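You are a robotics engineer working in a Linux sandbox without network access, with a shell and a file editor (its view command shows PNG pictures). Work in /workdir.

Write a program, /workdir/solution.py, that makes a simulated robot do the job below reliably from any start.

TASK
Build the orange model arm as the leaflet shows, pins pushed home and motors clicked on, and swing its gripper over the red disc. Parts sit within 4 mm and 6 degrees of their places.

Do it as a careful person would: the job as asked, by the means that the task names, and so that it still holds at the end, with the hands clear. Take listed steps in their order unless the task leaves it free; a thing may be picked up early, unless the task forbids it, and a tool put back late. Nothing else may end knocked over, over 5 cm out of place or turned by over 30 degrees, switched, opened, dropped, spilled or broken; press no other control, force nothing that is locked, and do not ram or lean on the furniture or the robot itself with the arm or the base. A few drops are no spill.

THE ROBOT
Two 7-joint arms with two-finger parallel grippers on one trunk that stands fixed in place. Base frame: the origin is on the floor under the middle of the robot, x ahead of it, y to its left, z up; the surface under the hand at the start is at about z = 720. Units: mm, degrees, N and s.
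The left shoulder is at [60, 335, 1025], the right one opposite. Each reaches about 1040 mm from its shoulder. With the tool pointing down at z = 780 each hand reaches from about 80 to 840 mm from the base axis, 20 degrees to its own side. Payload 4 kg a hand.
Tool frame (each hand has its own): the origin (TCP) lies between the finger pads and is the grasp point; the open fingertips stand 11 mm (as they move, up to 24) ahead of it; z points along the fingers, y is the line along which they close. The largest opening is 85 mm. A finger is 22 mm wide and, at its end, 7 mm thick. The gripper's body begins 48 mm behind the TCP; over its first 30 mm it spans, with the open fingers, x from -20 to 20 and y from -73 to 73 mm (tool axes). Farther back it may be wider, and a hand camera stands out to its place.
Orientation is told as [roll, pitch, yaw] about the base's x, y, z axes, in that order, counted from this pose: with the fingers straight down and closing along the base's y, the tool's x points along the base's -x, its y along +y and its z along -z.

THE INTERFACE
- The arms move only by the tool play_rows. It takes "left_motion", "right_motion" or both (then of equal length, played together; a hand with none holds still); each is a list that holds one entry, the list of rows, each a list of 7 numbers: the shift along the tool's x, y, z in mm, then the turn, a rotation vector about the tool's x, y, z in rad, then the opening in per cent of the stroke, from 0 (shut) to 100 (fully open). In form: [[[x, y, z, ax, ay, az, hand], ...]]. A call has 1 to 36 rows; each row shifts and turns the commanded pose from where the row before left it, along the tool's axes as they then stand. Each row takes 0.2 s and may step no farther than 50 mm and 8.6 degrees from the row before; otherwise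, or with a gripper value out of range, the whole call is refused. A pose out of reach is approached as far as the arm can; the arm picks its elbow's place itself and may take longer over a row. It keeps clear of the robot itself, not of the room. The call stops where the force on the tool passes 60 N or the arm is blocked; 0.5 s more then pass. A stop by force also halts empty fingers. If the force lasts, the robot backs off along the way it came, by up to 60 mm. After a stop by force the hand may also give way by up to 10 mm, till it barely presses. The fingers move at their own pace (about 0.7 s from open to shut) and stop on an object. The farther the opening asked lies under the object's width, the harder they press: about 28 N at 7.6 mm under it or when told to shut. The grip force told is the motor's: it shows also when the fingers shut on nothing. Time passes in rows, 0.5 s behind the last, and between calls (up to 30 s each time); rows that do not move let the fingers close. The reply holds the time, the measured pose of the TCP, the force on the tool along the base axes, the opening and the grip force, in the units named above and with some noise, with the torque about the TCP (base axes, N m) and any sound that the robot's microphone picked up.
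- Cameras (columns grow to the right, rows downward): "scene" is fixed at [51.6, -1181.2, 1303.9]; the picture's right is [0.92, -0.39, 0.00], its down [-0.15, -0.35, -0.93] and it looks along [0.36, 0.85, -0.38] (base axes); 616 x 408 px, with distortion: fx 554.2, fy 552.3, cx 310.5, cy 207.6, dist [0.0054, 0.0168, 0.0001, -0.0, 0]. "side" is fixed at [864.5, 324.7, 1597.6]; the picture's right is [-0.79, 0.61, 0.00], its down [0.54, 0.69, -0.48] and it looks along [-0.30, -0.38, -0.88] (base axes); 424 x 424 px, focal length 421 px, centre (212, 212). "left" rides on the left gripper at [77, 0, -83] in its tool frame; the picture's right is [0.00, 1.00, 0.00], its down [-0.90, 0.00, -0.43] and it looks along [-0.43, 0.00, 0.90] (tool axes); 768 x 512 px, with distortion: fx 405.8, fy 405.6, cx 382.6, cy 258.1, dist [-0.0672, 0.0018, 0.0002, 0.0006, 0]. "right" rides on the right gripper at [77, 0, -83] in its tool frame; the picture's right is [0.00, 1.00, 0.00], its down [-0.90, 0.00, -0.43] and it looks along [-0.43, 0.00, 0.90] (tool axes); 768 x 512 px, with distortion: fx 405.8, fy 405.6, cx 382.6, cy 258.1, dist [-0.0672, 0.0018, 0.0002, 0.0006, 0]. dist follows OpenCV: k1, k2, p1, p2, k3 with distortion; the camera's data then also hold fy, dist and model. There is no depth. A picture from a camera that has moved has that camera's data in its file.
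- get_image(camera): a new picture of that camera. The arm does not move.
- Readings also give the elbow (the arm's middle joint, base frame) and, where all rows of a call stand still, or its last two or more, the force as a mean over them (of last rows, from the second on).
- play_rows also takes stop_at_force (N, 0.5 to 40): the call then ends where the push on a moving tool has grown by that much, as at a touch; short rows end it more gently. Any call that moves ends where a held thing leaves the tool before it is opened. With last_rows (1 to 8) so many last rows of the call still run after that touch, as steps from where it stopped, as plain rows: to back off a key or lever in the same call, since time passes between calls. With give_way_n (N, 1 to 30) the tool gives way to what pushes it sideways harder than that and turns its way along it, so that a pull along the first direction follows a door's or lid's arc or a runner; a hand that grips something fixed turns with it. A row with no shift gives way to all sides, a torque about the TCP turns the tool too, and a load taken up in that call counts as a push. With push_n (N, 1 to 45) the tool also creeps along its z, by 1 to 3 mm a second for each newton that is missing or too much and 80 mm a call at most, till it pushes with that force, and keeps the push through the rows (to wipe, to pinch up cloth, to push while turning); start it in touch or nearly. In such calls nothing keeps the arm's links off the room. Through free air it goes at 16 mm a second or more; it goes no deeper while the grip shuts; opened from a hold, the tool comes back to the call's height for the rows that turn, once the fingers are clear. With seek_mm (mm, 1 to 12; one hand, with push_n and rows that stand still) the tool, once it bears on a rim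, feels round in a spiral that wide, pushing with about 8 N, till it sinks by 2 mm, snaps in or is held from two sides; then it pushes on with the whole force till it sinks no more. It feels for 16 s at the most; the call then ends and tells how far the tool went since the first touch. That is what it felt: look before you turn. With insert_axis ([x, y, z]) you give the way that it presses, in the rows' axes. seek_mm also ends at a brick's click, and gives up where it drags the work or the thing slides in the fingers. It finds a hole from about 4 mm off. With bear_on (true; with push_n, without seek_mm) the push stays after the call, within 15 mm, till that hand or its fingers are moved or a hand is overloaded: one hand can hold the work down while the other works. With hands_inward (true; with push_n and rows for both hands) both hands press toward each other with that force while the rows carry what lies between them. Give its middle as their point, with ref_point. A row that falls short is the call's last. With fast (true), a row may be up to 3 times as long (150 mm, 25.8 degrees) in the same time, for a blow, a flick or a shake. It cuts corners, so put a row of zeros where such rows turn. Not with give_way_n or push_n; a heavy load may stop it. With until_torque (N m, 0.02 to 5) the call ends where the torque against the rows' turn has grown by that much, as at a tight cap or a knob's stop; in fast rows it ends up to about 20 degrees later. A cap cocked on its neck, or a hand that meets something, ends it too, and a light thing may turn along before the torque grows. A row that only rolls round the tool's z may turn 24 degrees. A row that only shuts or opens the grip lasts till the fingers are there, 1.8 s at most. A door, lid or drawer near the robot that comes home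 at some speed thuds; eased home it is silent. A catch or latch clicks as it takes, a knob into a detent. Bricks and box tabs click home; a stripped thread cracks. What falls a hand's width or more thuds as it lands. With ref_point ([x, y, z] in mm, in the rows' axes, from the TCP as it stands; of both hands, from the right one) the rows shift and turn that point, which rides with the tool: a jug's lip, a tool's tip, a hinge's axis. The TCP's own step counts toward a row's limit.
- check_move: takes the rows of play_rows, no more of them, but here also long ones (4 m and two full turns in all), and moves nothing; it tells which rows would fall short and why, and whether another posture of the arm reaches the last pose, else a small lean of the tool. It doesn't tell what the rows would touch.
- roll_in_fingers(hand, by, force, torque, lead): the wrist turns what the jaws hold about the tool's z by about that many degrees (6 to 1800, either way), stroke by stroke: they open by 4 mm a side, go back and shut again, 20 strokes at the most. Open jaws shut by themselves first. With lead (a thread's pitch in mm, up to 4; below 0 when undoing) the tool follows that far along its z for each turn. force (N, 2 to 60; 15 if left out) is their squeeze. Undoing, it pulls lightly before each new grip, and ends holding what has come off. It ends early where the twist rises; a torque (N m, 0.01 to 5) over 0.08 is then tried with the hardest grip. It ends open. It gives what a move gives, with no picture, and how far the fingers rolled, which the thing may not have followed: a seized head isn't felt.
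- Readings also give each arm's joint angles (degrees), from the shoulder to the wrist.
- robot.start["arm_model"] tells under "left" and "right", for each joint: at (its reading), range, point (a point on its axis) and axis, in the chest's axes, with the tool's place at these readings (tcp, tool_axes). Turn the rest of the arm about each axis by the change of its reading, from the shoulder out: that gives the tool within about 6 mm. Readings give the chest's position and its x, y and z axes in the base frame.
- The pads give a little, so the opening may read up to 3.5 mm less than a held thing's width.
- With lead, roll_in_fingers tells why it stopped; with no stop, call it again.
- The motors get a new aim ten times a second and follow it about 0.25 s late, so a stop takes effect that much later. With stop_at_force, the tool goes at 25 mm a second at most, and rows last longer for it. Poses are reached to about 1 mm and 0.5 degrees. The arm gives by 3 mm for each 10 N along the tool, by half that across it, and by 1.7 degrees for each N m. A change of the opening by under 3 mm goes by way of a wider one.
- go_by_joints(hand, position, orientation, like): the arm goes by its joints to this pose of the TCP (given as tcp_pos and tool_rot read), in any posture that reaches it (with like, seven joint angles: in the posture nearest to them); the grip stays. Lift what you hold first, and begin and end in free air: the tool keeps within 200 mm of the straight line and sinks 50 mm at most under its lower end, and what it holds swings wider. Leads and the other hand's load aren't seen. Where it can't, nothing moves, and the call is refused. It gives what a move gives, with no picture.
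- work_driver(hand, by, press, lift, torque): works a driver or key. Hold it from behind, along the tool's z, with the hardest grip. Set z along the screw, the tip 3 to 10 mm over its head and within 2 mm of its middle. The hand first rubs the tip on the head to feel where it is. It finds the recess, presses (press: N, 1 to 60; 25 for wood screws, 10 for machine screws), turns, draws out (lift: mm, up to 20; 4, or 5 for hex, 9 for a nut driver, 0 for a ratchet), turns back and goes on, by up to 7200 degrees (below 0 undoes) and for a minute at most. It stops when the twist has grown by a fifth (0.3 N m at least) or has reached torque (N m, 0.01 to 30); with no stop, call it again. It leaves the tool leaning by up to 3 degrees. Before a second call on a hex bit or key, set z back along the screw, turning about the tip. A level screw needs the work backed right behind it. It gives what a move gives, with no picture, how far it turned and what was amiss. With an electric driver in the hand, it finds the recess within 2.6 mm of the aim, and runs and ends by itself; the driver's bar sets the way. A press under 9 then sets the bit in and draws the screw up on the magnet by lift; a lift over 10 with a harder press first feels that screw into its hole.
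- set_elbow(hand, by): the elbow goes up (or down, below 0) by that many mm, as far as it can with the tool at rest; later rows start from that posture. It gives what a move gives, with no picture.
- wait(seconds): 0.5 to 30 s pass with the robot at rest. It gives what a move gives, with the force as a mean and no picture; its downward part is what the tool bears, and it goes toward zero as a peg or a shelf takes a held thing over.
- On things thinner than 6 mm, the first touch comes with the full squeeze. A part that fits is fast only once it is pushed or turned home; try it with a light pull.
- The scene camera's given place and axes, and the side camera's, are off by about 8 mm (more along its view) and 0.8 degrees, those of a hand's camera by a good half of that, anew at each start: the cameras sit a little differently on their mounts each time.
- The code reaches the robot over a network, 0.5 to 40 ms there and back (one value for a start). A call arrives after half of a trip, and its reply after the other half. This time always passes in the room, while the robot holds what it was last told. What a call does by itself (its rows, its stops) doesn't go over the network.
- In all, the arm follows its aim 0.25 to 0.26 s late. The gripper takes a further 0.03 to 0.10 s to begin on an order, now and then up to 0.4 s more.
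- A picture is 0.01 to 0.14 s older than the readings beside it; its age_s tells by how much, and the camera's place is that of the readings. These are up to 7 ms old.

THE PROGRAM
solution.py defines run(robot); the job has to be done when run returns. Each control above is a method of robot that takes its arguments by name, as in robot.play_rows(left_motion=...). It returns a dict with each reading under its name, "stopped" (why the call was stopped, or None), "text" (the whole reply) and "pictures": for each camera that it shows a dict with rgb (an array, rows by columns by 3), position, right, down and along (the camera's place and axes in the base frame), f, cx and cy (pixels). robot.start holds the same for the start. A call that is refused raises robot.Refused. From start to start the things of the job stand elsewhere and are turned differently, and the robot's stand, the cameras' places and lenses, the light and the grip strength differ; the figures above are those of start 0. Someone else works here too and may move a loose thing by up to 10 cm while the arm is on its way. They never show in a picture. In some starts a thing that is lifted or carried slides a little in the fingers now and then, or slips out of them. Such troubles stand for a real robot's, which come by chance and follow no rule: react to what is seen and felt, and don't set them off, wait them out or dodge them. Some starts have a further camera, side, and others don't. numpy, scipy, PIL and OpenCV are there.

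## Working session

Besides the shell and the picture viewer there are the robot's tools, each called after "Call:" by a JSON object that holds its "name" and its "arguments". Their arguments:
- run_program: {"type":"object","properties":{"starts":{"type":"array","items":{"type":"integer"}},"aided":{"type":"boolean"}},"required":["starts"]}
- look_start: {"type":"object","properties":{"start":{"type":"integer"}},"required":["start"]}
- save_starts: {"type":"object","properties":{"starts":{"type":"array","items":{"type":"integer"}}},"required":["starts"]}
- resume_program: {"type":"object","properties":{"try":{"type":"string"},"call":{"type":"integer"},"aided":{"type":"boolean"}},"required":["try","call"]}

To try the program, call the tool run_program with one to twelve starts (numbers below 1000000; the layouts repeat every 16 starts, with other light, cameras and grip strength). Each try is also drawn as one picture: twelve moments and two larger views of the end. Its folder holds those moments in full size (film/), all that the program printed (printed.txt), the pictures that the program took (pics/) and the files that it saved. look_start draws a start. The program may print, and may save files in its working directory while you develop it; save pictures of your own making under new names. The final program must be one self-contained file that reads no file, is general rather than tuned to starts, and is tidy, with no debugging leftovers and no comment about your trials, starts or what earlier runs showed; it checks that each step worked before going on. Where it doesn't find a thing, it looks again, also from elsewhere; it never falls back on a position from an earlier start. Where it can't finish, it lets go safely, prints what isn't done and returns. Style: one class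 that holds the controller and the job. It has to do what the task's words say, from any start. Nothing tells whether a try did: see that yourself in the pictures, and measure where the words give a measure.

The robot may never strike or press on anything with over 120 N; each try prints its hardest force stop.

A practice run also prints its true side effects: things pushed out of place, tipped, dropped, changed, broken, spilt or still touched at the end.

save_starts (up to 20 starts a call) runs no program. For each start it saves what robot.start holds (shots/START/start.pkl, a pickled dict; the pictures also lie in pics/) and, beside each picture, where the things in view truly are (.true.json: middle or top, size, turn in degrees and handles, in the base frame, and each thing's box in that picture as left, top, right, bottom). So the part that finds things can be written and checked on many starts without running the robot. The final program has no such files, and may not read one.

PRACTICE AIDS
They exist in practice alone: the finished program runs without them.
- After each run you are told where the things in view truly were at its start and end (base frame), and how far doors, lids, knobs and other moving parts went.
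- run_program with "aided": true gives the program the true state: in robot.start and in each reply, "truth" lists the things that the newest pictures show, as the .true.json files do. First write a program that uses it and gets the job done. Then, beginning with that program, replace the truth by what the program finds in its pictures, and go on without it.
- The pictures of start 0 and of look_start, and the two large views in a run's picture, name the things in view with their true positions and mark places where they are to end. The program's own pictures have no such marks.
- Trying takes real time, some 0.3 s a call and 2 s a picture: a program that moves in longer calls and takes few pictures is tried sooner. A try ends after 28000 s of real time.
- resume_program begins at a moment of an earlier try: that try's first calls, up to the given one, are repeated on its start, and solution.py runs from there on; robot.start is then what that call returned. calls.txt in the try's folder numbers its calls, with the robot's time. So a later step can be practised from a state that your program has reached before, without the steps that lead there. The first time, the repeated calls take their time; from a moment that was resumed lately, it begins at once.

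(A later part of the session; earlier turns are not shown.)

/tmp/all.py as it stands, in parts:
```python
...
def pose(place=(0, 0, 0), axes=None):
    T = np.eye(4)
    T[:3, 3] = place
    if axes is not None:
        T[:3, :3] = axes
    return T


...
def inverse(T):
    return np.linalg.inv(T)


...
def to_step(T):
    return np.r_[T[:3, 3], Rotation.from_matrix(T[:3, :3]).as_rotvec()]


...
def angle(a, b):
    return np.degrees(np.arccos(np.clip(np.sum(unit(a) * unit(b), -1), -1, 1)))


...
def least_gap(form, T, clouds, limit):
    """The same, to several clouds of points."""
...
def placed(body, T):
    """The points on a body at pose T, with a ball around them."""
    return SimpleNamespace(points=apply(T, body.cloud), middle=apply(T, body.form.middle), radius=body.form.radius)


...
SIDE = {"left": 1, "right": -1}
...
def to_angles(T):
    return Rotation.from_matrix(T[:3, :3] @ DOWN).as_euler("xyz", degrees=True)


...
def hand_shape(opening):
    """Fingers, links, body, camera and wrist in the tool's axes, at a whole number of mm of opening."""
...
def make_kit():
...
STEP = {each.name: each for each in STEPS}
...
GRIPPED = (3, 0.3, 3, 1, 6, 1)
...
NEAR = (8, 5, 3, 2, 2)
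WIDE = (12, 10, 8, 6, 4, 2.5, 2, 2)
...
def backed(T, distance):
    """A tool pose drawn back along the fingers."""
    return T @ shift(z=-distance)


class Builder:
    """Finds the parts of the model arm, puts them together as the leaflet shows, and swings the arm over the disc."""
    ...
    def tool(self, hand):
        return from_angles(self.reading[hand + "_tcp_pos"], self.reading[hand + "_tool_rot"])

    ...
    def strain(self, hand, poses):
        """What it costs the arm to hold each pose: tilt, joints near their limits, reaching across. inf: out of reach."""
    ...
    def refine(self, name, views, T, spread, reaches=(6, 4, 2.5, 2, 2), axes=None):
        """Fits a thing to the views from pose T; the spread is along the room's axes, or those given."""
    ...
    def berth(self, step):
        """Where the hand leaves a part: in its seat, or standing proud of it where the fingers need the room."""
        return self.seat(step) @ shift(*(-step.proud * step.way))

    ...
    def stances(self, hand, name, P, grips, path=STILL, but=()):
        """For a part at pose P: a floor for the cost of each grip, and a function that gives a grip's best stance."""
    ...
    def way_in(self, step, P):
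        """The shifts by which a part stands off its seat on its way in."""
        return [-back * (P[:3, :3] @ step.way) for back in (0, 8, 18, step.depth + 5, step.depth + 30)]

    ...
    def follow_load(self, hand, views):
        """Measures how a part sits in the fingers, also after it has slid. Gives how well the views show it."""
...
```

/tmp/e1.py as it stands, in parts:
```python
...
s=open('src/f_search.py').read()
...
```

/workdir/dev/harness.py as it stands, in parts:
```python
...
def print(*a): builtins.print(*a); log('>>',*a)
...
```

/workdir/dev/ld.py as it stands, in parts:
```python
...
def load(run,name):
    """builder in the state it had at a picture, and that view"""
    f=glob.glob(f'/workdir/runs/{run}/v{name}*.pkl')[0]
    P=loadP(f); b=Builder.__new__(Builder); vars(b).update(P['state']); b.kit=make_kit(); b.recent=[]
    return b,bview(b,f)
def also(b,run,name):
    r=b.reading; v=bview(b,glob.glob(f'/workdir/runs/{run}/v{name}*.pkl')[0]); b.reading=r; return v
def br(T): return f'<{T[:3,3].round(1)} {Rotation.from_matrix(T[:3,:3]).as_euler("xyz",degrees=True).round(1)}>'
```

```bash
cd /workdir && cat dev/harness.py dev/x3.py dev/x6.py dev/ld.py dev/sub.py dev/hl.py dev/dry.py dev/mc.py
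```

```text
# ================= dev harness
import pickle,time,os,traceback,copy,builtins,warnings; warnings.filterwarnings('ignore',message='Gimbal')
np.set_printoptions(suppress=True,linewidth=200,precision=1)
_log=open('log.txt','w',buffering=1)
def log(*a): builtins.print(*a,file=_log)
def print(*a): builtins.print(*a); log('>>',*a)
STATE=('arms','aim','opening','mounts','table','unknown_height','places','held','missing','built','clicks','unfastened','shunned','misses')
class Spy:
    def __init__(s,r): s.r=r; s.start=r.start; s.Refused=r.Refused; s.n=0; s.t=0; s.t0=time.time(); s.wall=0; s.depth=0
    def __getattr__(s,name):
        f=getattr(s.r,name)
        def call(**kw):
            t=time.time(); pad='  '*s.depth
            try: L=f(**kw)
            except s.Refused as e: log(pad,'REFUSED',name,str(e)[:200]); s.n+=1; raise
            s.wall+=time.time()-t; s.n+=1; s.t=L.get('time',s.t)
            if name=='check_move':
                if any('fall short' in k and v for k,v in L.items()): log(pad,'check:',L['text'][:300].replace('\n',' | '))
            elif name!='get_image':
                h=kw.get('hand') or ('left' if 'left_motion' in kw else 'right')
                extra=[l[:260] for l in L['text'].split('\n') if not any(l.startswith(k) for k in('time','left_','right_','chest')) and 'joints allow' not in l]
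                opt={k:(np.round(v,2).tolist()) for k,v in kw.items() if 'motion' not in k and k!='hand'}
                log(pad,f"#{s.n} {s.t:.0f}s/{time.time()-t:.1f} {h[0]} {len(kw.get(h+'_motion',[[]])[0])}",opt or '',L[h+'_tcp_pos'],L[h+'_tool_rot'],'F',L.get(h+'_mean force',L[h+'_force']),'w',L[h+'_grip_width'],L[h+'_gripper_force'],*extra,'J',np.round(L[h+'_joint angles']).astype(int))
            return L
        return call
def state_of(b): return {k:getattr(b,k) for k in STATE}
def dump_view(b,hand,P,name):
    P=dict(P); P['last']={k:v for k,v in b.reading.items() if k!='pictures'}; P['cam']=hand
    P['state']=state_of(b)
    P['rgb']=cv2.imencode('.png',P['rgb'])[1]
    pickle.dump(P,open(name+'.pkl','wb'))
_view_of=Builder.view_of
def view_of(b,hand,P):
    v=_view_of(b,hand,P); v.name=f'v{b.robot.n:03d}{hand[0]}'
    if isinstance(b.robot,Spy): dump_view(b,hand,P,v.name); log('  '*b.robot.depth,'pic',v.name)
    return v
Builder.view_of=view_of
def brief(x):
    if isinstance(x,np.ndarray) and x.shape==(4,4): return f'<{x[:3,3]} {Rotation.from_matrix(x[:3,:3]).as_euler("xyz",degrees=True)}>'
    if isinstance(x,SimpleNamespace):
        if hasattr(x,'image'): return getattr(x,'name','view')
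        if hasattr(x,'parent'): return x.name
        return '{'+' '.join(f'{k}={brief(v)}' for k,v in vars(x).items() if not callable(v))+'}'
    if isinstance(x,(list,tuple)): return '['+' '.join(brief(v) for v in x[:6])+']'
    if isinstance(x,(float,np.floating)): return f'{x:.2f}'
    return str(x)[:80]
def watch(*names,enter=True):
    for n in names:
        def mk(n,f):
            def g(b,*a,**k):
                r=b.robot; t=time.time(); w=r.wall
                if enter:
                    log('  '*r.depth+f'{n}(',*[brief(x) for x in a],f') @{r.n}')
                    if n in('assemble','swing','inspect'): pickle.dump((state_of(b),r.n),open(f's{r.n:03d}.pkl','wb'))
                r.depth+=1
                try: out=f(b,*a,**k)
                finally: r.depth-=1
                if enter: log('  '*r.depth+f'={n}',brief(out),f'cpu {time.time()-t-r.wall+w:.1f}')
                else: log('  '*r.depth+f'{n}(',*[brief(x) for x in a[:2]],') =',brief(out),f'cpu {time.time()-t-r.wall+w:.1f}')
                return out
            return g
        if hasattr(Builder,n): setattr(Builder,n,mk(n,getattr(Builder,n)))
def resume(robot,f):
    b=Builder.__new__(Builder); st,n=pickle.load(open(f,'rb')); vars(b).update(st)
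    b.robot=Spy(robot); b.robot.n=n; b.reading=robot.start; b.kit=make_kit(); b.recent=[]; return b
watch('find_fixture','tour','survey','find','assemble','take','pass_over','lay_down','move_aside','rake','right_way_up','clear_seat','inspect','insert','follow_load','follow','lose','look_at','check_seat','approach','squeeze','press','swing','line_up','push_in','lean'); watch('recognise','plan','plan_passing',enter=False)
_refine=Builder.refine
def refine(b,name,views,T,*a,**k):
    r=_refine(b,name,views,T,*a,**k)
    import sys
    if sys._getframe(1).f_code.co_name not in('settle_on','polish','<listcomp>','recognise','survey'):
        d=to_step(inverse(T)@r.pose); log('  '*b.robot.depth,'refine',name,f'{r.score:.2f} {r.share:.2f}',brief(r.pose),'d',d[:3],d[3:]*57.3)
    return r
Builder.refine=refine

def seats(b):
    for n in b.built: log('   seat',n,np.array(b.off_seat(STEP[n],b.places[n])),brief(b.places[n]))
def finish(b):
    r=b.robot
    pickle.dump((state_of(b),r.n),open(f's{r.n:03d}.pkl','wb')); seats(b)
    print('built',len(b.built),'real',round(time.time()-r.t0),'robot',round(r.wall))
def run(robot):
    r=Spy(robot); b=Builder(r)
    try: b.run()
    except Exception as e: log(traceback.format_exc()); print('EXC',repr(e))
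    if 'gripper' in b.built: log('swing left',b.swing_left())
    finish(b)
# stress: forced drops while carrying (practice only)
DROPS=4
_rows=Builder.rows; _travel=Builder.travel; _play=Builder.play
def travel(b,hand,goal,*beyond):
    b.drop_now = hand in b.held and b.held[hand].name in b.to_drop
    try: return _travel(b,hand,goal,*beyond)
    finally: b.drop_now=False
def play(b,hand,poses,**o):
    if getattr(b,'drop_now',False) and hand in b.held and len(poses)>5:
        b.drop_now=False; name=b.held[hand].name; b.to_drop.remove(name)
        poses=list(poses)+[poses[-1]]*5
        b.drop_at=int(b.rng.integers(0,min(len(poses),36)-6)); print('DROP',name,b.drop_at,len(poses),poses[b.drop_at+1][:3,3].round())
    return _play(b,hand,poses,**o)
def rows(b,hand,poses):
    R=_rows(b,hand,poses); k=getattr(b,'drop_at',None)
    if k is not None:
        b.drop_at=None
        for r in R[hand+'_motion'][0][k:k+3]: r[6]=min(100,100*(b.held[hand].width+5)/OPEN)
    return R
Builder.travel=travel; Builder.play=play; Builder.rows=rows
def run(robot):
    r=Spy(robot); b=Builder(r)
    b.rng=np.random.default_rng(int(robot.start['pictures']['left']['rgb'].sum())); HEAVY=['pedestal','turret','cradle','disc','lower arm','forearm']; b.to_drop=list(b.rng.choice(HEAVY,3,replace=False))+list(b.rng.choice([n for n in STEP if n not in HEAVY],1))
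    try: b.run()
    except Exception as e: log(traceback.format_exc()); print('EXC',repr(e))
    if 'gripper' in b.built: log('swing left',b.swing_left())
    finish(b)
exec(open('/workdir/dev/base.py').read())
def load(run,name):
    """builder in the state it had at a picture, and that view"""
    f=glob.glob(f'/workdir/runs/{run}/v{name}*.pkl')[0]
    P=loadP(f); b=Builder.__new__(Builder); vars(b).update(P['state']); b.kit=make_kit(); b.recent=[]
    return b,bview(b,f)
def also(b,run,name):
    r=b.reading; v=bview(b,glob.glob(f'/workdir/runs/{run}/v{name}*.pkl')[0]); b.reading=r; return v
def br(T): return f'<{T[:3,3].round(1)} {Rotation.from_matrix(T[:3,:3]).as_euler("xyz",degrees=True).round(1)}>'
def sub(f,a,b,n=1):
    f=__import__('glob').glob(f'/workdir/src/{f}_*.py')[0] if len(f)==1 else f
    s=open(f).read(); assert s.count(a)==n,(f,a,s.count(a)); open(f,'w').write(s.replace(a,b))
# high-level log: hl.py RUN from [to]
import sys,re
run=sys.argv[1]; a=int(sys.argv[2]); z=int(sys.argv[3]) if len(sys.argv)>3 else 10**6
n=0
for l in open(f'/workdir/runs/{run}/log.txt'):
    m=re.search(r'@(\d+)\s*$',l) or re.match(r'\s*#(\d+)',l)
    if m: n=int(m[1])
    if not a<=n<=z: continue
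    s=l.strip()
    if s.startswith(('#','pic','refine','follow','=follow','look_at','=look_at','=assemble','line_up','=line_up','=insert','check:','=lose','=move_aside','=make_room','=lay_down','=check_seat','seat')):
        if not(s.startswith('#') and ('stopped' in s or 'heard' in s)): continue
        l=re.sub(r' J \[.*','',l); l=re.sub(r"\{'stop_at_force': (\d+)\}",r'sf\1',l); l=re.sub(r'stopped in row.*','STOP',l)
    l=re.sub(r'\{grip=\{.*?square=<[^>]*>\}','{',l); l=re.sub(r'\s+',' ',l.strip()); l=re.sub(r'\[ ','[',l); l=re.sub(r'(\d)\.\d\b',r'\1',l)
    print(l[:int(sys.argv[4]) if len(sys.argv)>4 else 150])
# kinematic dry run of the whole job with perfect vision
__name__='x'
exec(open('dev/t16.py').read())
import traceback
_pr=Fake.play_rows
def play_rows(s,**kw):
    L=_pr(s,**kw); L['text']='heard: snap' if kw.get('stop_at_force') else ''; L['stopped']=None
    for h in SIDE:
        if h+'_motion' in kw and L[h+'_grip_width']<1: L[h+'_grip_width']=s.obj[h]
    for h in SIDE: L[h+'_joint angles']=postures(measure_arm(s.start,h),from_angles(L[h+'_tcp_pos'],L[h+'_tool_rot'])).joints[0,USUAL]
    s.t=getattr(s,'t',0)+0.7+0.2*len(next(v for k,v in kw.items() if 'motion' in k)[0])
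    return L
Fake.play_rows=play_rows
Builder.look=lambda b,h: b.recent.append(SimpleNamespace(hand=h,tool=b.tool(h),camera=b.tool(h)@CAMERA)) or b.recent[-1]
Builder.refine=lambda b,n,v,T,*a,**k: SimpleNamespace(pose=T,score=0.9,share=1.0)
Builder.check_around=lambda *a:None
_cl=Builder.clasp
def clasp(b,h,n,T,g,*a): b.robot.obj[h]=g.width; return _cl(b,h,n,T,g,*a)
Builder.clasp=clasp
_sq=Builder.squeeze
def squeeze(b,s): b.robot.obj=dict.fromkeys(SIDE,47.6); return _sq(b,s)
Builder.squeeze=squeeze
ev=[]
def note(n,f):
    g=getattr(Builder,n)
    def w(b,*a,**k):
        r=g(b,*a,**k); s=f(b,a,r)
        if s: ev.append(s)
        return r
    setattr(Builder,n,w)
def tl(T): return round(angle(T[:3,2],-Z))
_tr=Builder.travel
def travel(b,h,g,*e):
    t=time.time(); n=b.robot.rows; r=_tr(b,h,g,*e)
    if not r: ev.append(f'FAIL({h[0]},{g[:3,3].round()},{to_angles(g).round()})')
    elif time.time()-t>1.5: ev.append(f'(detour {time.time()-t:.0f}s {b.robot.rows-n}r)')
    return r
Builder.travel=travel
note('take',lambda b,a,r: f'\n   {a[1]} {a[0][0]}{tl(a[2].pose)}/{a[2].cost:.1f}')
note('pass_over',lambda b,a,r: f'pass{r}')
note('look_at',lambda b,a,r: f'eye {r[0].hand[0]}{angle(r[0].camera[:3,2],-Z):.0f}/{angle(r[0].camera[:3,2],b.tool(OTHER[r[0].hand])[:3,1]):.0f}' if r else 'NO EYE')
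note('lay_down',lambda b,a,r: 'laid')
note('insert',lambda b,a,r: f'-> {a[1][0]}{tl(a[2].pose)}/{a[2].cost:.1f}')
note('approach',lambda b,a,r: r and f'+{a[0]} {r[0]}{tl(b.aim[r])}')
if __name__=='x':
  for k in map(int,sys.argv[1:]):
    b=from_truth(k); b.robot.obj=dict.fromkeys(SIDE,0); t=time.time(); ev.clear()
    try: b.build(); b.swing(); ev.append(f'left {b.swing_left():.1f}')
    except Stuck as e: ev.append('STUCK '+str(e))
    except Exception: ev.append(traceback.format_exc())
    out=[o.strip()[:170] for o in ' '.join(ev).split('\n   ') if not __import__('re').fullmatch(r'[a-z ]+ [lr](0|15)/[01]\.\d -> [lr](0|15)/[012]\.\d',o.strip())][:12]
    print('layout',k,b.places['plate'][:2,3],f'calls {b.robot.n} sim {b.robot.t:.0f} cpu {time.time()-t:.0f}:',' | '.join(out),flush=True)
# mc.py seed count part...   fallen-part sweep of the planner (kinematic, perfect vision)
import sys
ARGS=sys.argv[1:]; sys.argv=sys.argv[:1]
exec(open('dev/dry.py').read())
import os,re
R=pickle.load(open('/tmp/rests.pkl','rb'))
if not os.environ.get('ROUTES'):
    def travel(b,h,g,*e): return b.play(h,b.line(b.aim[h],g))
    Builder.travel=travel
    Builder.look_at=lambda b,*a,**k: []
note('move_aside',lambda b,a,r: f'aside({a[0]})')
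if hasattr(Builder,'rake'):
    _rk=Builder.rake
    def rake(b,n):
        P=b.places[n]; b.raked=None; _rk(b,n); ev.append('RAKE')
        if n in b.missing: b.places[n]=b.missing.pop(n)
    Builder.rake=rake
def case(name,seed):
    r=np.random.default_rng(seed); k=int(r.integers(16)); b=from_truth(k); b.robot.obj=dict.fromkeys(SIDE,0)
    for st in STEPS:
        if st.name==name: break
        b.places[st.name]=b.seat(st); b.built.append(st.name)
    th=b.kit[name]; old=b.middle(name); del b.places[name]
    w=np.array([n for d,n in R[name]])**0.5; j=r.choice(len(w),p=w/w.sum()); d=R[name][j][0]
    clouds=b.obstacles()
    while True:
        T=turn(Z,r.uniform(0,360))@aligned(d,-Z); f=r.random()
        c=old*f+(1-f)*b.seat(st)[:3,3]+r.normal(0,60,3); c[2]=0
        T=shift(*(c-apply(T,th.form.middle)))@T; T[2,3]-=b.height(th.form,T)
        x,y,_=apply(inverse(b.places['plate']),c)
        if abs(x-70)<125 and abs(y)<60: T[2,3]+=10.3
        if BENCH[0,0]<x<BENCH[1,0] and y>BENCH[0,1]+15 and least_gap(th.form,T,clouds,3)>0.1 and not b.overlaps(name,shift(z=-2)@T): break
    b.places[name]=T; g=least_gap(th.form,shift(z=1)@T,clouds,99); near=min((n for n in b.places if n!=name),key=lambda n:gap(th.form,T,placed(b.kit[n],b.places[n]).points,99))
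    return b,st,f'{name} s{seed} L{k} down{d.round(1)} at {c[:2].round()} gap {g:.0f} {near}'
def run_case(name,seed):
    b,st,txt=case(name,seed); ev.clear(); t=time.time(); res='LOOP'
    try:
        for n in range(9):
            b.assemble(st)
            if name in b.built: res='ok'; break
    except Stuck as e: res='STUCK '+str(e)[:30]
    except Exception: res=traceback.format_exc()
    return res,txt,re.sub(r'\s+',' ',' '.join(ev).replace(name,'')),time.time()-t
if ARGS:
  for name in ARGS[2:]:
    out=[]
    for seed in range(int(ARGS[0]),int(ARGS[0])+int(ARGS[1])):
        res,txt,e,t=run_case(name,seed); out.append((res=='ok',t,'RAKE' in e))
        if res!='ok' or 'RAKE' in e or t>40 or os.environ.get('ALL'): print('  ',res[:600],'|',txt,'|',e[:110],f'{t:.0f}s',flush=True)
    print(name,'ok',sum(o[0] for o in out),'/',len(out),'raked',sum(o[2] for o in out),f'mean {np.mean([o[1] for o in out]):.1f}s',flush=True)
```

```bash
cd /workdir && grep -n "assemble( elbow pin" runs/024_start1/log.txt | head -3; grep -n "assemble( elbow pin" runs/022_start33/log.txt | head -3; grep -A3 "assemble( elbow pin" runs/022_start33/log.txt | head -5 | cut -c1-900; ls runs/024_start1/s*.pkl | tail -22; cat dev/base.py | head -40; cat dev/t16.py
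```

```text
898:assemble( elbow pin ) @457
921:assemble( elbow pin ) @470
941:assemble( elbow pin ) @477
694:assemble( elbow pin ) @372
757:assemble( elbow pin ) @400
assemble( elbow pin ) @372
    plan_passing( elbow pin left ) = None cpu 0.1
    plan_passing( elbow pin right ) = None cpu 0.0
  plan( elbow pin <[659.9 -20.2 898.7] [ -89.9   -0.3 -114. ]> ) = {hand=right pick={grip={pose=<[-19.5   0.  -10.5] [-0. 90.  0.]> width=22 cost=0.50 spares=[20 13 7] square=<[-19.5   0.  -10.5] [-0. 90.  0.]>} pose=<[740.8  94.  748.7] [-179.    24.3 -179.6]> opening=35 hover=70.00 cost=5.26 twin=<[0. 0. 0.] [ 0.  0. 90.]>} cost=8.99} cpu 12.8
--
runs/024_start1/s301.pkl
runs/024_start1/s320.pkl
runs/024_start1/s351.pkl
runs/024_start1/s367.pkl
runs/024_start1/s383.pkl
runs/024_start1/s395.pkl
runs/024_start1/s404.pkl
runs/024_start1/s432.pkl
runs/024_start1/s457.pkl
runs/024_start1/s470.pkl
runs/024_start1/s477.pkl
runs/024_start1/s482.pkl
runs/024_start1/s489.pkl
runs/024_start1/s494.pkl
runs/024_start1/s501.pkl
runs/024_start1/s531.pkl
runs/024_start1/s544.pkl
runs/024_start1/s559.pkl
runs/024_start1/s581.pkl
runs/024_start1/s619.pkl
runs/024_start1/s634.pkl
runs/024_start1/s647.pkl
import os; os.environ['OMP_NUM_THREADS']=os.environ['OPENBLAS_NUM_THREADS']='1'
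import glob,pickle,time,json,sys
_src=''.join(open(f).read() for f in sorted(glob.glob('/workdir/src/[a-k]_*.py'))); open('/tmp/all.py','w').write(_src); exec(compile(_src,'/tmp/all.py','exec'))
sys.path.insert(0,'/workdir/dev'); import cam
np.set_printoptions(suppress=True,linewidth=170,precision=2)
def dots(v,forms,c=None,r=None,size=500):
    if c is None: M=np.array([[-1,0,767.],[0,-1,511]]); sz=(768,512)
    else:
        uv=pixels(v,apply(inverse(v.camera),c)); s=r*v.focal[0]/apply(inverse(v.camera),c)[2]; k=size/(2*s)
        M=np.array([[-k,0,size/2+k*uv[0]],[0,-k,size/2+k*uv[1]]]); sz=(size,size)
    im=cv2.warpAffine(v.rgb,M,sz,flags=cv2.INTER_CUBIC)
    for f,T in forms:
        l=trace(v,f,T,spacing=2.5 if c is not None else 4)
        for p,rim in zip(l.uv@M[:,:2].T+M[:,2],l.rim): cv2.circle(im,tuple(int(round(x*8)) for x in p),7,(0,255,0) if rim else (0,255,255),-1,cv2.LINE_AA,3)
    return im
def pview(P,mount=None):
    v=make_view(P); v.hand=P['cam']; v.rgb=P['rgb']; v.last=P['last']
    v.tool=from_angles(P['last'][v.hand+'_tcp_pos'],P['last'][v.hand+'_tool_rot']); v.opening=P['last'][v.hand+'_grip_width']
    if mount: v.camera=v.told@mount[v.hand]
    return v
_mk=make_kit; _K=[]
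def make_kit():
    if not _K: _K.append(_mk())
    return _K[0]
class Fake:
    """kinematic stand-in"""
    class Refused(Exception): pass
    def __init__(s,start):
        s.start=start; s.L={k:v for k,v in start.items() if k!='pictures'}; s.n=0; s.rows=0
    def play_rows(s,**kw):
        s.L=dict(s.L); s.n+=1
        for h in SIDE:
            if h+'_motion' in kw:
                T=from_angles(s.L[h+'_tcp_pos'],s.L[h+'_tool_rot'])
                assert len(kw[h+'_motion'][0])<=36
                for r in kw[h+'_motion'][0]:
                    assert np.linalg.norm(r[:3])<=50 and np.degrees(np.linalg.norm(r[3:6]))<=8.6,r
                    T=T@from_step(np.array(r)); s.rows+=1
                s.L[h+'_tcp_pos']=T[:3,3].tolist(); s.L[h+'_tool_rot']=to_angles(T).tolist(); s.L[h+'_grip_width']=r[6]*.85
        return s.L
# offline planner test from truth
exec(open('dev/base.py').read())
def from_truth(k):
    b=Builder(Fake(shot(k))); b.unknown_height=0; tr=truth(k)
    pins=[t['centre'] for t in tr if t['name']=='joint pin']
    sy=round((np.mean(pins,0)[1]-170)/10)*10; sx=round((np.mean(pins,0)[0]-90)/25)*25
    P=b.places['plate']=pose((sx,sy,720))@turn(Z,-90); b.places['stand']=P@shift(-220,-15)
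    b.places['shoulder pin'],b.places['elbow pin']=[b.places['stand']@r for r in RACK]
    L=[t for t in tr if 'leaflet' in t['name']]
    b.places['leaflet']=pose((*L[0]['centre'][:2],720))@turn(Z,L[0]['yaw']+90)@shift(-96.5) if L else pose((sx+227,sy-100,720))
    mot=iter(('black motor','blue motor'))
    for t in tr:
        n=NAMES.get(t['name']) or (t['name']=='model motor' and next(mot))
        if not n: continue
        th=b.kit[n]
        if n=='lower arm': T=turn(Z,t['yaw'])@turn(X,90)
        else: T=turn(Z,t['yaw'])
        T=shift(*(np.array(t['centre'])-apply(T,th.form.middle)))@T
        if n!='lower arm' or t['centre'][2]<735: T[2,3]-=b.height(th.form,T)
        b.places[n]=T
    while not L and least_gap(b.kit['leaflet'].form,b.places['leaflet'],b.obstacles('leaflet')[:-2],15)<15: b.places['leaflet'][0,3]+=10
    return b
def show(s): return f"tilt {angle(s.pose[:3,2],-Z):.0f} yaw {to_angles(s.pose)[2]:.0f} open {s.opening-s.grip.width:.0f} c {s.cost:.1f}"
if __name__=='__main__':
  for k in map(int,sys.argv[1:]):
    b=from_truth(k); print('layout',k,b.places['plate'][:2,3],flush=True)
    for st in STEPS:
        t=time.time(); P=b.berth(st); path=b.way_in(st,P); blk=b.in_the_way(st)
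        for n in blk: b.places[n]=b.free_spots(n,b.kit[n].rests[:1])[0]
        p=b.plan(st.name,P,path)
        if p is None: print('   ',st.name,'NONE')
        elif hasattr(p,'meeting'):
            put=b.stances(OTHER[p.hand],st.name,P,[p.taken],path)[1](0)
            print('   ',st.name,'PASS',p.hand,f'{p.cost:.1f}',p.pick.grip.pose[:3,3].round(),show(p.pick),'|',p.taken.pose[:3,3].round(),show(put),'meet',p.meeting[:3,3].round(),[round(angle((p.meeting@g)[:3,2],-Z)) for g in(p.pick.grip.pose,p.taken.pose)],f'{time.time()-t:.1f}s',blk or '',flush=True)
        elif p.cost>3 or blk or time.time()-t>3:
            put=b.stances(p.hand,st.name,P,[p.pick.grip],path)[1](0)
            print('   ',st.name,p.hand,f'{p.cost:.1f}',p.pick.grip.pose[:3,3].round(),show(p.pick),'|',show(put),f'{time.time()-t:.1f}s',blk or '',flush=True)
        b.places[st.name]=b.seat(st); b.built.append(st.name)
```

```bash
cd /workdir && sed -n 898,960p runs/024_start1/log.txt | grep -v "^ *#\|pic\|refine" | sed 's/square=<[^>]*>//' | cut -c1-330 | head -40; cat > /tmp/t1.py <<'E'
exec(open('/workdir/dev/ld.py').read())
def st(run,n):
    b=Builder.__new__(Builder); s,n=pickle.load(open(f'/workdir/runs/{run}/s{n}.pkl','rb')); vars(b).update(s); b.kit=make_kit(); b.recent=[]
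    b.reading={}
    for h in SIDE:
        b.reading[h+'_tcp_pos']=b.aim[h][:3,3]; b.reading[h+'_tool_rot']=to_angles(b.aim[h]); b.reading[h+'_grip_width']=b.opening[h]
    return b
for run,n in (('024_start1',457),('022_start33',372)):
    b=st(run,n); name='elbow pin'; S=STEP[name]; P=b.berth(S); path=b.way_in(S,P); grips=b.kit[name].grips
    print(run,br(b.places[name]),br(P))
    for h in SIDE:
        t=time.time(); pk=b.stances(h,name,b.places[name],grips); pu=b.stances(h,name,P,grips,path)
        A=[(g,pk[1](g)) for g in range(len(grips))]; B=[(g,pu[1](g)) for g in range(len(grips))]
        f=lambda L:[(g,grips[g].pose[:3,3].round().tolist(),round(s.cost+grips[g].cost,1)) for g,s in L if s]
        print(h,len(grips),'picks',f(A)[:12],len(f(A)),'\n   puts',f(B)[:6],len(f(B)),round(time.time()-t))
E
python3 /tmp/t1.py
```

```text
assemble( elbow pin ) @457
    plan_passing( elbow pin left ) = None cpu 0.0
    plan_passing( elbow pin right ) = None cpu 0.0
  plan( elbow pin <[660.1 -19.1 898.4] [ -90.3   -0.8 -114.4]> ) = None cpu 32.0
  take( left elbow pin {grip={pose=<[ 25.5  -4.1 -14.8] [-16. -75.   0.]> width=25 cost=3.00 spares=[17 12] } pose=<[735.1  99.4 753.7] [165.8 -38.3  -4.3]> opening=42 hover=70.00 cost=4.07 twin=<[0. 0. 0.] [  0.   0. -90.]>} ) @457
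    lose( elbow pin ) @470
    =lose None cpu 0.0
  =take False cpu 1.5
=assemble None cpu 39.2
assemble( elbow pin ) @470
  find( elbow pin ) @470
    look_at( [765.5  93.9 720. ] 380 [] ) @470
    =look_at [v474l] cpu 2.2
    recognise( elbow pin [v474l] ) = {pose=<[758.3  94.1 735.8] [-64.8  -0.5 -88.6]> score=0.68 share=1.00} cpu 0.5
    look_at( [764.9  94.2 738.9] 267.87 [v474l] ) @474
    =look_at [v477l] cpu 2.3
    recognise( elbow pin [v474l v477l] ) = {pose=<[758.7  94.2 735.8] [-67.8  -1.6 -85.9]> score=0.81 share=1.41} cpu 0.8
  =find None cpu 9.7
=assemble None cpu 9.7
assemble( elbow pin ) @477
    plan_passing( elbow pin left ) = None cpu 0.0
    plan_passing( elbow pin right ) = None cpu 0.0
  plan( elbow pin <[660.1 -19.1 898.4] [ -90.3   -0.8 -114.4]> ) = None cpu 33.3
  take( left elbow pin {grip={pose=<[-25.5   4.1 -14.8] [16. 75.  0.]> width=25 cost=3.00 spares=[17 12] } pose=<[735.5  90.4 754.1] [-179.3   36.7 -179.4]> opening=42 hover=70.00 cost=4.09 twin=<[0. 0. 0.] [  0.   0. 105.]>} ) @477
    lose( elbow pin ) @482
    =lose None cpu 0.0
  =take False cpu 1.4
=assemble None cpu 50.8
assemble( elbow pin ) @482
  find( elbow pin ) @482
    look_at( [765.4  94.8 720. ] 380 [] ) @482
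024_start1 <[758.6  94.3 736.1] [-66.7   1.4 -93.2]> <[660.1 -19.1 898.4] [ -90.3   -0.8 -114.4]>
left 181 picks [] 0 
   puts [(0, [0.0, 0.0, -27.0], np.float64(8.2)), (1, [0.0, 0.0, -24.0], np.float64(8.2)), (2, [-5.0, 0.0, -26.0], np.float64(6.2)), (3, [-4.0, 0.0, -23.0], np.float64(6.8)), (4, [-10.0, 0.0, -24.0], np.float64(5.5)), (5, [-8.0, 0.0, -22.0], np.float64(5.9))] 50 7
right 181 picks [] 0 
   puts [(0, [0.0, 0.0, -27.0], np.float64(8.1)), (1, [0.0, 0.0, -24.0], np.float64(8.0)), (2, [-5.0, 0.0, -26.0], np.float64(6.9)), (3, [-4.0, 0.0, -23.0], np.float64(7.5)), (4, [-10.0, 0.0, -24.0], np.float64(6.3)), (5, [-8.0, 0.0, -22.0], np.float64(6.7))] 52 12
022_start33 <[758.4  93.8 735.3] [-65.7  -0.9 -90. ]> <[659.9 -20.2 898.1] [ -89.9   -0.3 -114. ]>
left 181 picks [(60, [-20.0, 0.0, -11.0], np.float64(4.3)), (62, [-19.0, 0.0, -5.0], np.float64(3.4)), (82, [19.0, 0.0, -5.0], np.float64(3.4)), (84, [20.0, 0.0, -10.0], np.float64(4.3))] 4 
   puts [(0, [0.0, 0.0, -27.0], np.float64(8.0)), (1, [0.0, 0.0, -24.0], np.float64(8.0)), (2, [-5.0, 0.0, -26.0], np.float64(6.3)), (3, [-4.0, 0.0, -23.0], np.float64(6.9)), (4, [-10.0, 0.0, -24.0], np.float64(5.6)), (5, [-8.0, 0.0, -22.0], np.float64(5.9))] 50 8
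right 181 picks [(60, [-20.0, 0.0, -11.0], np.float64(5.8)), (84, [20.0, 0.0, -10.0], np.float64(5.8))] 2 
   puts [(0, [0.0, 0.0, -27.0], np.float64(8.1)), (1, [0.0, 0.0, -24.0], np.float64(8.1)), (2, [-5.0, 0.0, -26.0], np.float64(6.9)), (3, [-4.0, 0.0, -23.0], np.float64(7.6)), (4, [-10.0, 0.0, -24.0], np.float64(6.3)), (5, [-8.0, 0.0, -22.0], np.float64(6.7))] 52 11
```

```bash
cd /workdir && cat >> dev/ld.py <<'E'
def st(run,n):
    b=Builder.__new__(Builder); s,n=pickle.load(open(f'/workdir/runs/{run}/s{n}.pkl','rb')); vars(b).update(s); b.kit=make_kit(); b.recent=[]
    b.reading={}
    for h in SIDE:
        b.reading[h+'_tcp_pos']=b.aim[h][:3,3]; b.reading[h+'_tool_rot']=to_angles(b.aim[h]); b.reading[h+'_grip_width']=b.opening[h]
    return b
E
cat > /tmp/t1.py <<'E'
exec(open('/workdir/dev/ld.py').read())
for run,n in (('024_start1',457),('022_start33',372)):
    b=st(run,n); name='elbow pin'; S=STEP[name]; th=b.kit[name]; grips=th.grips; P=b.places[name]
    print(run,br(inverse(b.places['stand'])@P),br(b.places['stand']),br(b.places['leaflet']))
    others=[n for n in b.places if n!=name]; cl={n:placed(b.kit[n],b.places[n]) for n in others}
    out=[]
    for g,G in enumerate(grips):
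        poses=P@th.twins@G.pose; c=np.minimum(b.strain('left',poses),b.strain('right',poses))
        for k in np.nonzero(c<np.inf)[0]:
            T=poses[k]; gs={n:min(least_gap(hand_shape(round(G.width+s)),backed(T,bk),[cl[n]],9) for s,bk in ((0,0),(7,0),(7,10),(7,35))) for n in ('stand','leaflet')}
            if min(gs.values())>-0.5: out.append((min(gs.values()),g,G.pose[:3,3].round().tolist(),k,round(angle(T[:3,2],-Z)),round(c[k],1),{n:round(v,1) for n,v in gs.items()}))
    for o in sorted(out,key=lambda o:-o[0])[:12]: print(*o[1:])
E
python3 /tmp/t1.py
```

```text
024_start1 <[85.6 97.8 16. ] [-66.7   1.4  -3.3]> <[660.8 179.9 720. ] [  0.   -0.  -89.9]> <[ 905.2 -176.   719.9] [0.  0.  7.2]>
138 [-17.0, 5.0, 7.0] 4 48 1.9 {'stand': np.float64(2.1), 'leaflet': 9}
139 [-18.0, 0.0, 7.0] 3 48 1.9 {'stand': np.float64(2.1), 'leaflet': 9}
140 [-17.0, -5.0, 7.0] 2 48 1.9 {'stand': np.float64(2.1), 'leaflet': 9}
145 [-0.0, -18.0, 7.0] 21 48 1.9 {'stand': np.float64(2.1), 'leaflet': 9}
147 [9.0, -15.0, 7.0] 19 48 1.9 {'stand': np.float64(2.1), 'leaflet': 9}
154 [13.0, 13.0, 7.0] 12 48 1.9 {'stand': np.float64(2.1), 'leaflet': 9}
155 [9.0, 15.0, 7.0] 11 48 1.9 {'stand': np.float64(2.1), 'leaflet': 9}
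159 [-9.0, 15.0, 7.0] 7 48 1.9 {'stand': np.float64(2.1), 'leaflet': 9}
161 [-15.0, 9.0, 7.0] 5 48 1.9 {'stand': np.float64(2.1), 'leaflet': 9}
163 [-18.0, 0.0, 7.0] 3 48 1.9 {'stand': np.float64(2.1), 'leaflet': 9}
166 [-13.0, -13.0, 7.0] 0 48 1.9 {'stand': np.float64(2.1), 'leaflet': 9}
168 [-5.0, -17.0, 7.0] 22 48 1.9 {'stand': np.float64(2.1), 'leaflet': 9}
022_start33 <[86.2 97.5 15.6] [-65.7  -0.9   0. ]> <[660.9 179.9 719.7] [  0.  -0. -90.]> <[ 899.4 -172.9  720. ] [-0.   0.   5.1]>
62 [-19.0, 0.0, -5.0] 6 9 0.3 {'stand': np.float64(2.3), 'leaflet': 9}
82 [19.0, 0.0, -5.0] 18 9 0.3 {'stand': np.float64(2.3), 'leaflet': 9}
63 [-16.0, 0.0, -6.0] 6 9 0.3 {'stand': np.float64(2.0), 'leaflet': 9}
83 [16.0, 0.0, -6.0] 18 9 0.3 {'stand': np.float64(2.0), 'leaflet': 9}
134 [-5.0, 17.0, 7.0] 9 39 1.2 {'stand': np.float64(1.8), 'leaflet': 9}
135 [-9.0, 15.0, 7.0] 8 39 1.2 {'stand': np.float64(1.8), 'leaflet': 9}
143 [-9.0, -15.0, 7.0] 0 39 1.2 {'stand': np.float64(1.8), 'leaflet': 9}
152 [17.0, 5.0, 7.0] 15 39 1.2 {'stand': np.float64(1.8), 'leaflet': 9}
153 [15.0, 9.0, 7.0] 14 39 1.2 {'stand': np.float64(1.8), 'leaflet': 9}
158 [-5.0, 17.0, 7.0] 9 39 1.2 {'stand': np.float64(1.8), 'leaflet': 9}
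159 [-9.0, 15.0, 7.0] 8 39 1.2 {'stand': np.float64(1.8), 'leaflet': 9}
167 [-9.0, -15.0, 7.0] 0 39 1.2 {'stand': np.float64(1.8), 'leaflet': 9}
```

```bash
cd /workdir && for s in 8 2; do grep -n -A22 "pass_over(" runs/024_start$s/log.txt | grep -B1 -A1 "pic\|=pass_over" | grep "pic\|refine forearm\|=pass_over" | cut -c1-170 | head -24; echo; done
```

```text
441:  pass_over( left {hand=left pick={grip={name=lower arm pose=<[-2.9 15.1 10.4] [ -92.1  -74.1 -178. ]> width=31.10 cost=0.00 spares=[20 13 7] square=<[-3.1 15.  10.3]
446-  =pass_over False cpu 1.3
453-       pic v231l
494:  pass_over( left {hand=left pick={grip={name=lower arm pose=<[-3.  15.9 10.2] [96.8 73.9  7. ]> width=31.10 cost=0.00 spares=[20 13 7] square=<[-3.1 15.  10.3] [94.3
497-     pic v255l
502-     pic v258r
513-  =pass_over True cpu 2.4
780:  pass_over( right {hand=right pick={grip={name=forearm pose=<[80.7  8.5 15.7] [90.3  0.3  3.3]> width=19.60 cost=0.00 spares=[20 13 7] square=<[80. 12. 16.] [90.  0.
783-     pic v386r
789-     pic v390l
790-     refine forearm 0.11 0.58 <[522.9  92.  862.8] [  47.1   19.9 -145. ]> d [0.7 1.  0. ] [ 0.1  0.3 -0.1]
797-  =pass_over False cpu 5.3
800-  plan_passing( forearm right ) = {hand=right pick={grip={name=forearm pose=<[80.8  8.  15.6] [90.6  0.1  2.3]> width=19.60 cost=0.00 spares=[20 13 7] square=<[80. 12
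801:  pass_over( right {hand=right pick={grip={name=forearm pose=<[80.8  8.  15.6] [90.6  0.1  2.3]> width=19.60 cost=0.00 spares=[20 13 7] square=<[80. 12. 16.] [90.  0.
805-     pic v402r
813-  =pass_over False cpu 2.0
816-  plan_passing( forearm right ) = {hand=right pick={grip={name=forearm pose=<[80.7  8.5 15.7] [91.1  0.3 -1.2]> width=19.60 cost=0.00 spares=[20 13 7] square=<[80. 12
817:  pass_over( right {hand=right pick={grip={name=forearm pose=<[80.7  8.5 15.7] [91.1  0.3 -1.2]> width=19.60 cost=0.00 spares=[20 13 7] square=<[80. 12. 16.] [90.  0.
819-     pic v405r
827-  =pass_over False cpu 3.9
830-  plan_passing( forearm right ) = {hand=right pick={grip={name=forearm pose=<[81.9  8.3 15.6] [91.2  0.5 -2.6]> width=19.60 cost=0.00 spares=[20 13 7] square=<[80. 12
831:  pass_over( right {hand=right pick={grip={name=forearm pose=<[81.9  8.3 15.6] [91.2  0.5 -2.6]> width=19.60 cost=0.00 spares=[20 13 7] square=<[80. 12. 16.] [90.  0.
833-     pic v408r
839-     pic v412l

275:  pass_over( left {hand=left pick={grip={name=post pose=<[-16.8   0.1   8. ] [-150.8   89.4 -150.5]> width=30 cost=0.00 spares=[20 13 7] square=<[-15.   0.   8.] [-0.
278-     pic v132l
283-     pic v135r
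295-  =pass_over True cpu 3.2
779:  pass_over( left {hand=left pick={grip={name=lower arm pose=<[-2.9 14.9 10.7] [96.1 74.1  6.5]> width=31.10 cost=0.00 spares=[20 13 7] square=<[-3.1 15.  10.3] [94.3
782-     pic v369l
787-     pic v372r
799-  =pass_over True cpu 2.2
863:  pass_over( left {hand=left pick={grip={name=shoulder pin pose=<[  5.1 -18.8   7.4] [-90.1   0.4  12.4]> width=48.20 cost=0.00 spares=[20 13 7] square=<[  4.6 -17.2 
866-     pic v418l
871-     pic v421r
882-  =pass_over True cpu 0.7
1024:  pass_over( right {hand=right pick={grip={name=forearm pose=<[81.6  8.6 15.8] [90.4  0.2  3.3]> width=19.60 cost=0.00 spares=[20 13 7] square=<[80. 12. 16.] [90.  0
1027-     pic v498r
1032-     pic v501l
1033-     refine forearm 0.27 0.84 <[521.1  70.2 853.9] [  43.4    5.8 -171. ]> d [-0.2 -0.   1.4] [-0.4  0.4 -0.1]
1038-  =pass_over False cpu 1.6
1041-  plan_passing( forearm right ) = {hand=right pick={grip={name=forearm pose=<[80.9  7.9 15.7] [90.9 -0.   3.2]> width=19.60 cost=0.00 spares=[20 13 7] square=<[80. 1
1042:  pass_over( right {hand=right pick={grip={name=forearm pose=<[80.9  7.9 15.7] [90.9 -0.   3.2]> width=19.60 cost=0.00 spares=[20 13 7] square=<[80. 12. 16.] [90.  0
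1045-     pic v510r
1050-     pic v513l
1051-     refine forearm 0.29 0.84 <[522.7  72.  852.9] [  44.1    5.2 -170.9]> d [-0.2 -0.5  1.6] [-0.   0.6  0.1]
1056-  =pass_over False cpu 0.5
1059-  plan_passing( forearm right ) = {hand=right pick={grip={name=forearm pose=<[81.1  7.8 15.6] [91.3  0.3  2.5]> width=19.60 cost=0.00 spares=[20 13 7] square=<[80. 1
```

```bash
cd /workdir && cat > /tmp/t1.py <<'E'
exec(open('/workdir/dev/ld.py').read())
for run,g,t in (('024_start8','386','390'),('024_start8','408','412'),('024_start2','498','501'),('024_start2','510','513'),('024_start8','255','258'),('024_start2','132','135'),('024_start2','369','372'),('024_start2','418','421')):
    b,v=load(run,t); vg=also(b,run,g); giver=vg.hand; L=b.held[giver]; tool=b.tool(giver); T=tool@inverse(L.pose)
    print(run,t,L.name)
    for views,lab in (([v],'taker'),([vg,v],'both')):
      for spread,re in ((GRIPPED,NEAR),(GRIPPED,WIDE),((3,1,3,3,6,3),NEAR),((3,1,3,3,6,3),WIDE)):
        f=b.refine(L.name,views,T,spread,re,tool); d=to_step(inverse(tool)@f.pose@inverse(T)@tool)
        print('   ',lab,spread,len(re),f'{f.score:.2f}',d[:3].round(1),(d[3:]*57.3).round(1))
    keep=L.pose; sc=b.follow_load(giver,[vg,v]); d=to_step(inverse(L.pose)@keep); print('    follow_load',round(sc,2),d[:3].round(1),(d[3:]*57.3).round(1))
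E
python3 /tmp/t1.py
```

```text
024_start8 390 forearm
    taker (3, 0.3, 3, 1, 6, 1) 5 0.16 [ 1.3  0.  -2.3] [0.2 0.9 0.2]
    taker (3, 0.3, 3, 1, 6, 1) 8 0.14 [ 1.7 -0.   2.2] [ 0.1 -2.6  0.3]
    taker (3, 1, 3, 3, 6, 3) 5 0.14 [ 1.3 -0.1 -1.6] [ 1.2  0.3 -0.7]
    taker (3, 1, 3, 3, 6, 3) 8 0.13 [ 1.1 -0.1  2.1] [ 1.8 -2.6  0.6]
    both (3, 0.3, 3, 1, 6, 1) 5 0.38 [ 0.9  0.1 -0.3] [-0.2 -0.2  0.1]
    both (3, 0.3, 3, 1, 6, 1) 8 0.38 [ 0.9  0.1 -0.4] [-0.1 -0.2  0.1]
    both (3, 1, 3, 3, 6, 3) 5 0.39 [ 0.3  0.2 -0.3] [-1.5  0.1  0.1]
    both (3, 1, 3, 3, 6, 3) 8 0.39 [ 0.9  0.2 -0.2] [-1.2 -0.1  0.1]
    follow_load 0.57 [-0.8 -0.3  7.3] [0.  2.2 0.4]
024_start8 412 forearm
    taker (3, 0.3, 3, 1, 6, 1) 5 0.17 [ 0.7 -0.  -1.7] [ 0.1  0.6 -0.2]
    taker (3, 0.3, 3, 1, 6, 1) 8 0.20 [ 0.8 -0.  -2.8] [-0.   1.5 -0.3]
    taker (3, 1, 3, 3, 6, 3) 5 0.18 [ 1.1 -0.1 -2.6] [ 0.6  1.1 -0.7]
    taker (3, 1, 3, 3, 6, 3) 8 0.18 [ 0.7 -0.  -2.8] [ 0.8  1.2 -0.5]
    both (3, 0.3, 3, 1, 6, 1) 5 0.42 [ 0.  -0.3 -0.3] [-0.  -0.1 -0. ]
    both (3, 0.3, 3, 1, 6, 1) 8 0.42 [ 0.1 -0.3 -0.3] [-0.1 -0.1 -0. ]
    both (3, 1, 3, 3, 6, 3) 5 0.42 [ 0.  -0.4 -0.3] [ 0.  -0.1  0. ]
    both (3, 1, 3, 3, 6, 3) 8 0.42 [ 0.1 -0.4 -0.4] [ 0.  -0.1  0. ]
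    follow_load 0.42 [ 0.  -0.3 -0.3] [-0.  -0.1 -0. ]
024_start2 501 forearm
    taker (3, 0.3, 3, 1, 6, 1) 5 0.26 [0.4 0.  0.2] [-0.4 -0.1 -0.1]
    taker (3, 0.3, 3, 1, 6, 1) 8 0.26 [0.4 0.  0.2] [-0.4 -0.  -0.1]
    taker (3, 1, 3, 3, 6, 3) 5 0.26 [0.  0.6 0.2] [-1.3 -0.2 -0.5]
    taker (3, 1, 3, 3, 6, 3) 8 0.26 [0.1 0.5 0.2] [-0.9 -0.1 -0.4]
    both (3, 0.3, 3, 1, 6, 1) 5 0.39 [0.1 0.  0.1] [-0.4 -0.1 -0. ]
    both (3, 0.3, 3, 1, 6, 1) 8 0.39 [0.1 0.  0.2] [-0.4 -0.1 -0. ]
    both (3, 1, 3, 3, 6, 3) 5 0.39 [0.1 0.1 0.2] [-0.8 -0.  -0. ]
    both (3, 1, 3, 3, 6, 3) 8 0.39 [0.2 0.  0.2] [-0.8 -0.  -0. ]
    follow_load 0.39 [ 0. -0.  0.] [-0. -0. -0.]
024_start2 513 forearm
    taker (3, 0.3, 3, 1, 6, 1) 5 0.26 [0.4 0.1 0.1] [-0.1 -0.2 -0.3]
    taker (3, 0.3, 3, 1, 6, 1) 8 0.26 [0.4 0.1 0.1] [-0.1 -0.2 -0.3]
    taker (3, 1, 3, 3, 6, 3) 5 0.29 [0.  0.7 0.4] [-0.   0.  -0.6]
    taker (3, 1, 3, 3, 6, 3) 8 0.29 [-0.   0.7  0.4] [-0.2  0.1 -0.6]
    both (3, 0.3, 3, 1, 6, 1) 5 0.36 [0.1 0.1 0. ] [ 0.  -0.1 -0.1]
    both (3, 0.3, 3, 1, 6, 1) 8 0.36 [0.1 0.1 0.1] [ 0.1 -0.1 -0.1]
    both (3, 1, 3, 3, 6, 3) 5 0.37 [0.1 0.2 0.1] [-0.  -0.1 -0.1]
    both (3, 1, 3, 3, 6, 3) 8 0.38 [0.1 0.2 0. ] [ 0.1 -0.1 -0.1]
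    follow_load 0.53 [-0.2  0.2  3.7] [-0.1  4.6 -0.4]
024_start8 258 lower arm
    taker (3, 0.3, 3, 1, 6, 1) 5 0.80 [ 0.2 -0.1 -0.2] [ 0.   0.5 -0.7]
    taker (3, 0.3, 3, 1, 6, 1) 8 0.80 [ 0.2 -0.1 -0.2] [ 0.   0.5 -0.7]
    taker (3, 1, 3, 3, 6, 3) 5 0.87 [ 0.1 -0.5 -0.3] [-0.1  0.5 -1.5]
    taker (3, 1, 3, 3, 6, 3) 8 0.87 [ 0.1 -0.6 -0.3] [-0.1  0.5 -1.5]
    both (3, 0.3, 3, 1, 6, 1) 5 0.86 [-0.2 -0.  -0.4] [-0.2  0.3 -0. ]
    both (3, 0.3, 3, 1, 6, 1) 8 0.86 [-0.2 -0.  -0.4] [-0.2  0.3 -0. ]
    both (3, 1, 3, 3, 6, 3) 5 0.86 [-0.2 -0.1 -0.4] [-0.3  0.3 -0. ]
    both (3, 1, 3, 3, 6, 3) 8 0.86 [-0.2 -0.1 -0.4] [-0.3  0.3 -0. ]
    follow_load 0.86 [-0.2 -0.  -0.4] [-0.2  0.3 -0. ]
024_start2 135 post
    taker (3, 0.3, 3, 1, 6, 1) 5 0.78 [0.4 0.2 0.4] [-0.7 -0.5 -0.2]
    taker (3, 0.3, 3, 1, 6, 1) 8 0.77 [0.5 0.2 0.5] [-0.7 -0.4 -0.2]
    taker (3, 1, 3, 3, 6, 3) 5 0.77 [0.3 0.3 0.4] [-0.9 -0.6 -0. ]
    taker (3, 1, 3, 3, 6, 3) 8 0.77 [0.3 0.3 0.4] [-1.  -0.6 -0. ]
    both (3, 0.3, 3, 1, 6, 1) 5 0.79 [0.2 0.1 0.2] [-0.3 -0.1 -0.2]
    both (3, 0.3, 3, 1, 6, 1) 8 0.78 [0.2 0.1 0.2] [-0.3 -0.1 -0.3]
    both (3, 1, 3, 3, 6, 3) 5 0.79 [0.2 0.1 0.3] [-0.4 -0.1 -0.1]
    both (3, 1, 3, 3, 6, 3) 8 0.79 [0.2 0.1 0.3] [-0.4 -0.2 -0.1]
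    follow_load 0.79 [0.2 0.1 0.2] [-0.3 -0.1 -0.2]
024_start2 372 lower arm
    taker (3, 0.3, 3, 1, 6, 1) 5 0.88 [ 0.1 -0.1  0.2] [-0.4  0.6 -0.7]
    taker (3, 0.3, 3, 1, 6, 1) 8 0.88 [ 0.1 -0.1  0.2] [-0.4  0.6 -0.7]
    taker (3, 1, 3, 3, 6, 3) 5 0.88 [ 0.3 -0.7  0.1] [-0.7  0.6 -1.2]
    taker (3, 1, 3, 3, 6, 3) 8 0.88 [ 0.3 -0.7  0.1] [-0.8  0.6 -1.2]
    both (3, 0.3, 3, 1, 6, 1) 5 0.90 [ 0.2 -0.  -0.1] [-0.6  0.2 -0. ]
    both (3, 0.3, 3, 1, 6, 1) 8 0.90 [ 0.2 -0.  -0.1] [-0.6  0.2 -0. ]
    both (3, 1, 3, 3, 6, 3) 5 0.89 [ 0.2 -0.1 -0.1] [-0.8  0.3 -0. ]
    both (3, 1, 3, 3, 6, 3) 8 0.90 [ 0.2 -0.1 -0.1] [-0.8  0.3 -0. ]
    follow_load 0.9 [ 0.2 -0.  -0.1] [-0.6  0.2 -0. ]
024_start2 421 shoulder pin
    taker (3, 0.3, 3, 1, 6, 1) 5 0.79 [0.4 0.1 0.7] [-0.2 -0.1 -0.6]
    taker (3, 0.3, 3, 1, 6, 1) 8 0.77 [0.1 0.1 0.5] [-0.1  0.8 -0.5]
    taker (3, 1, 3, 3, 6, 3) 5 0.80 [ 0.5  0.6 -0.7] [-0.3  0.9 -0.9]
    taker (3, 1, 3, 3, 6, 3) 8 0.79 [ 0.5  0.6 -0.7] [-0.3  0.9 -0.9]
    both (3, 0.3, 3, 1, 6, 1) 5 0.83 [ 0.6  0.2 -1.9] [ 0.3  1.8 -0.8]
    both (3, 0.3, 3, 1, 6, 1) 8 0.83 [ 0.6  0.1 -1.9] [ 0.3  1.9 -0.8]
    both (3, 1, 3, 3, 6, 3) 5 0.85 [ 0.3  0.9 -1.9] [ 1.7  2.7 -0.3]
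    both (3, 1, 3, 3, 6, 3) 8 0.85 [ 0.3  0.9 -1.9] [ 1.6  2.8 -0.4]
    follow_load 0.83 [ 0.6  0.2 -1.9] [ 0.3  1.8 -0.8]
```

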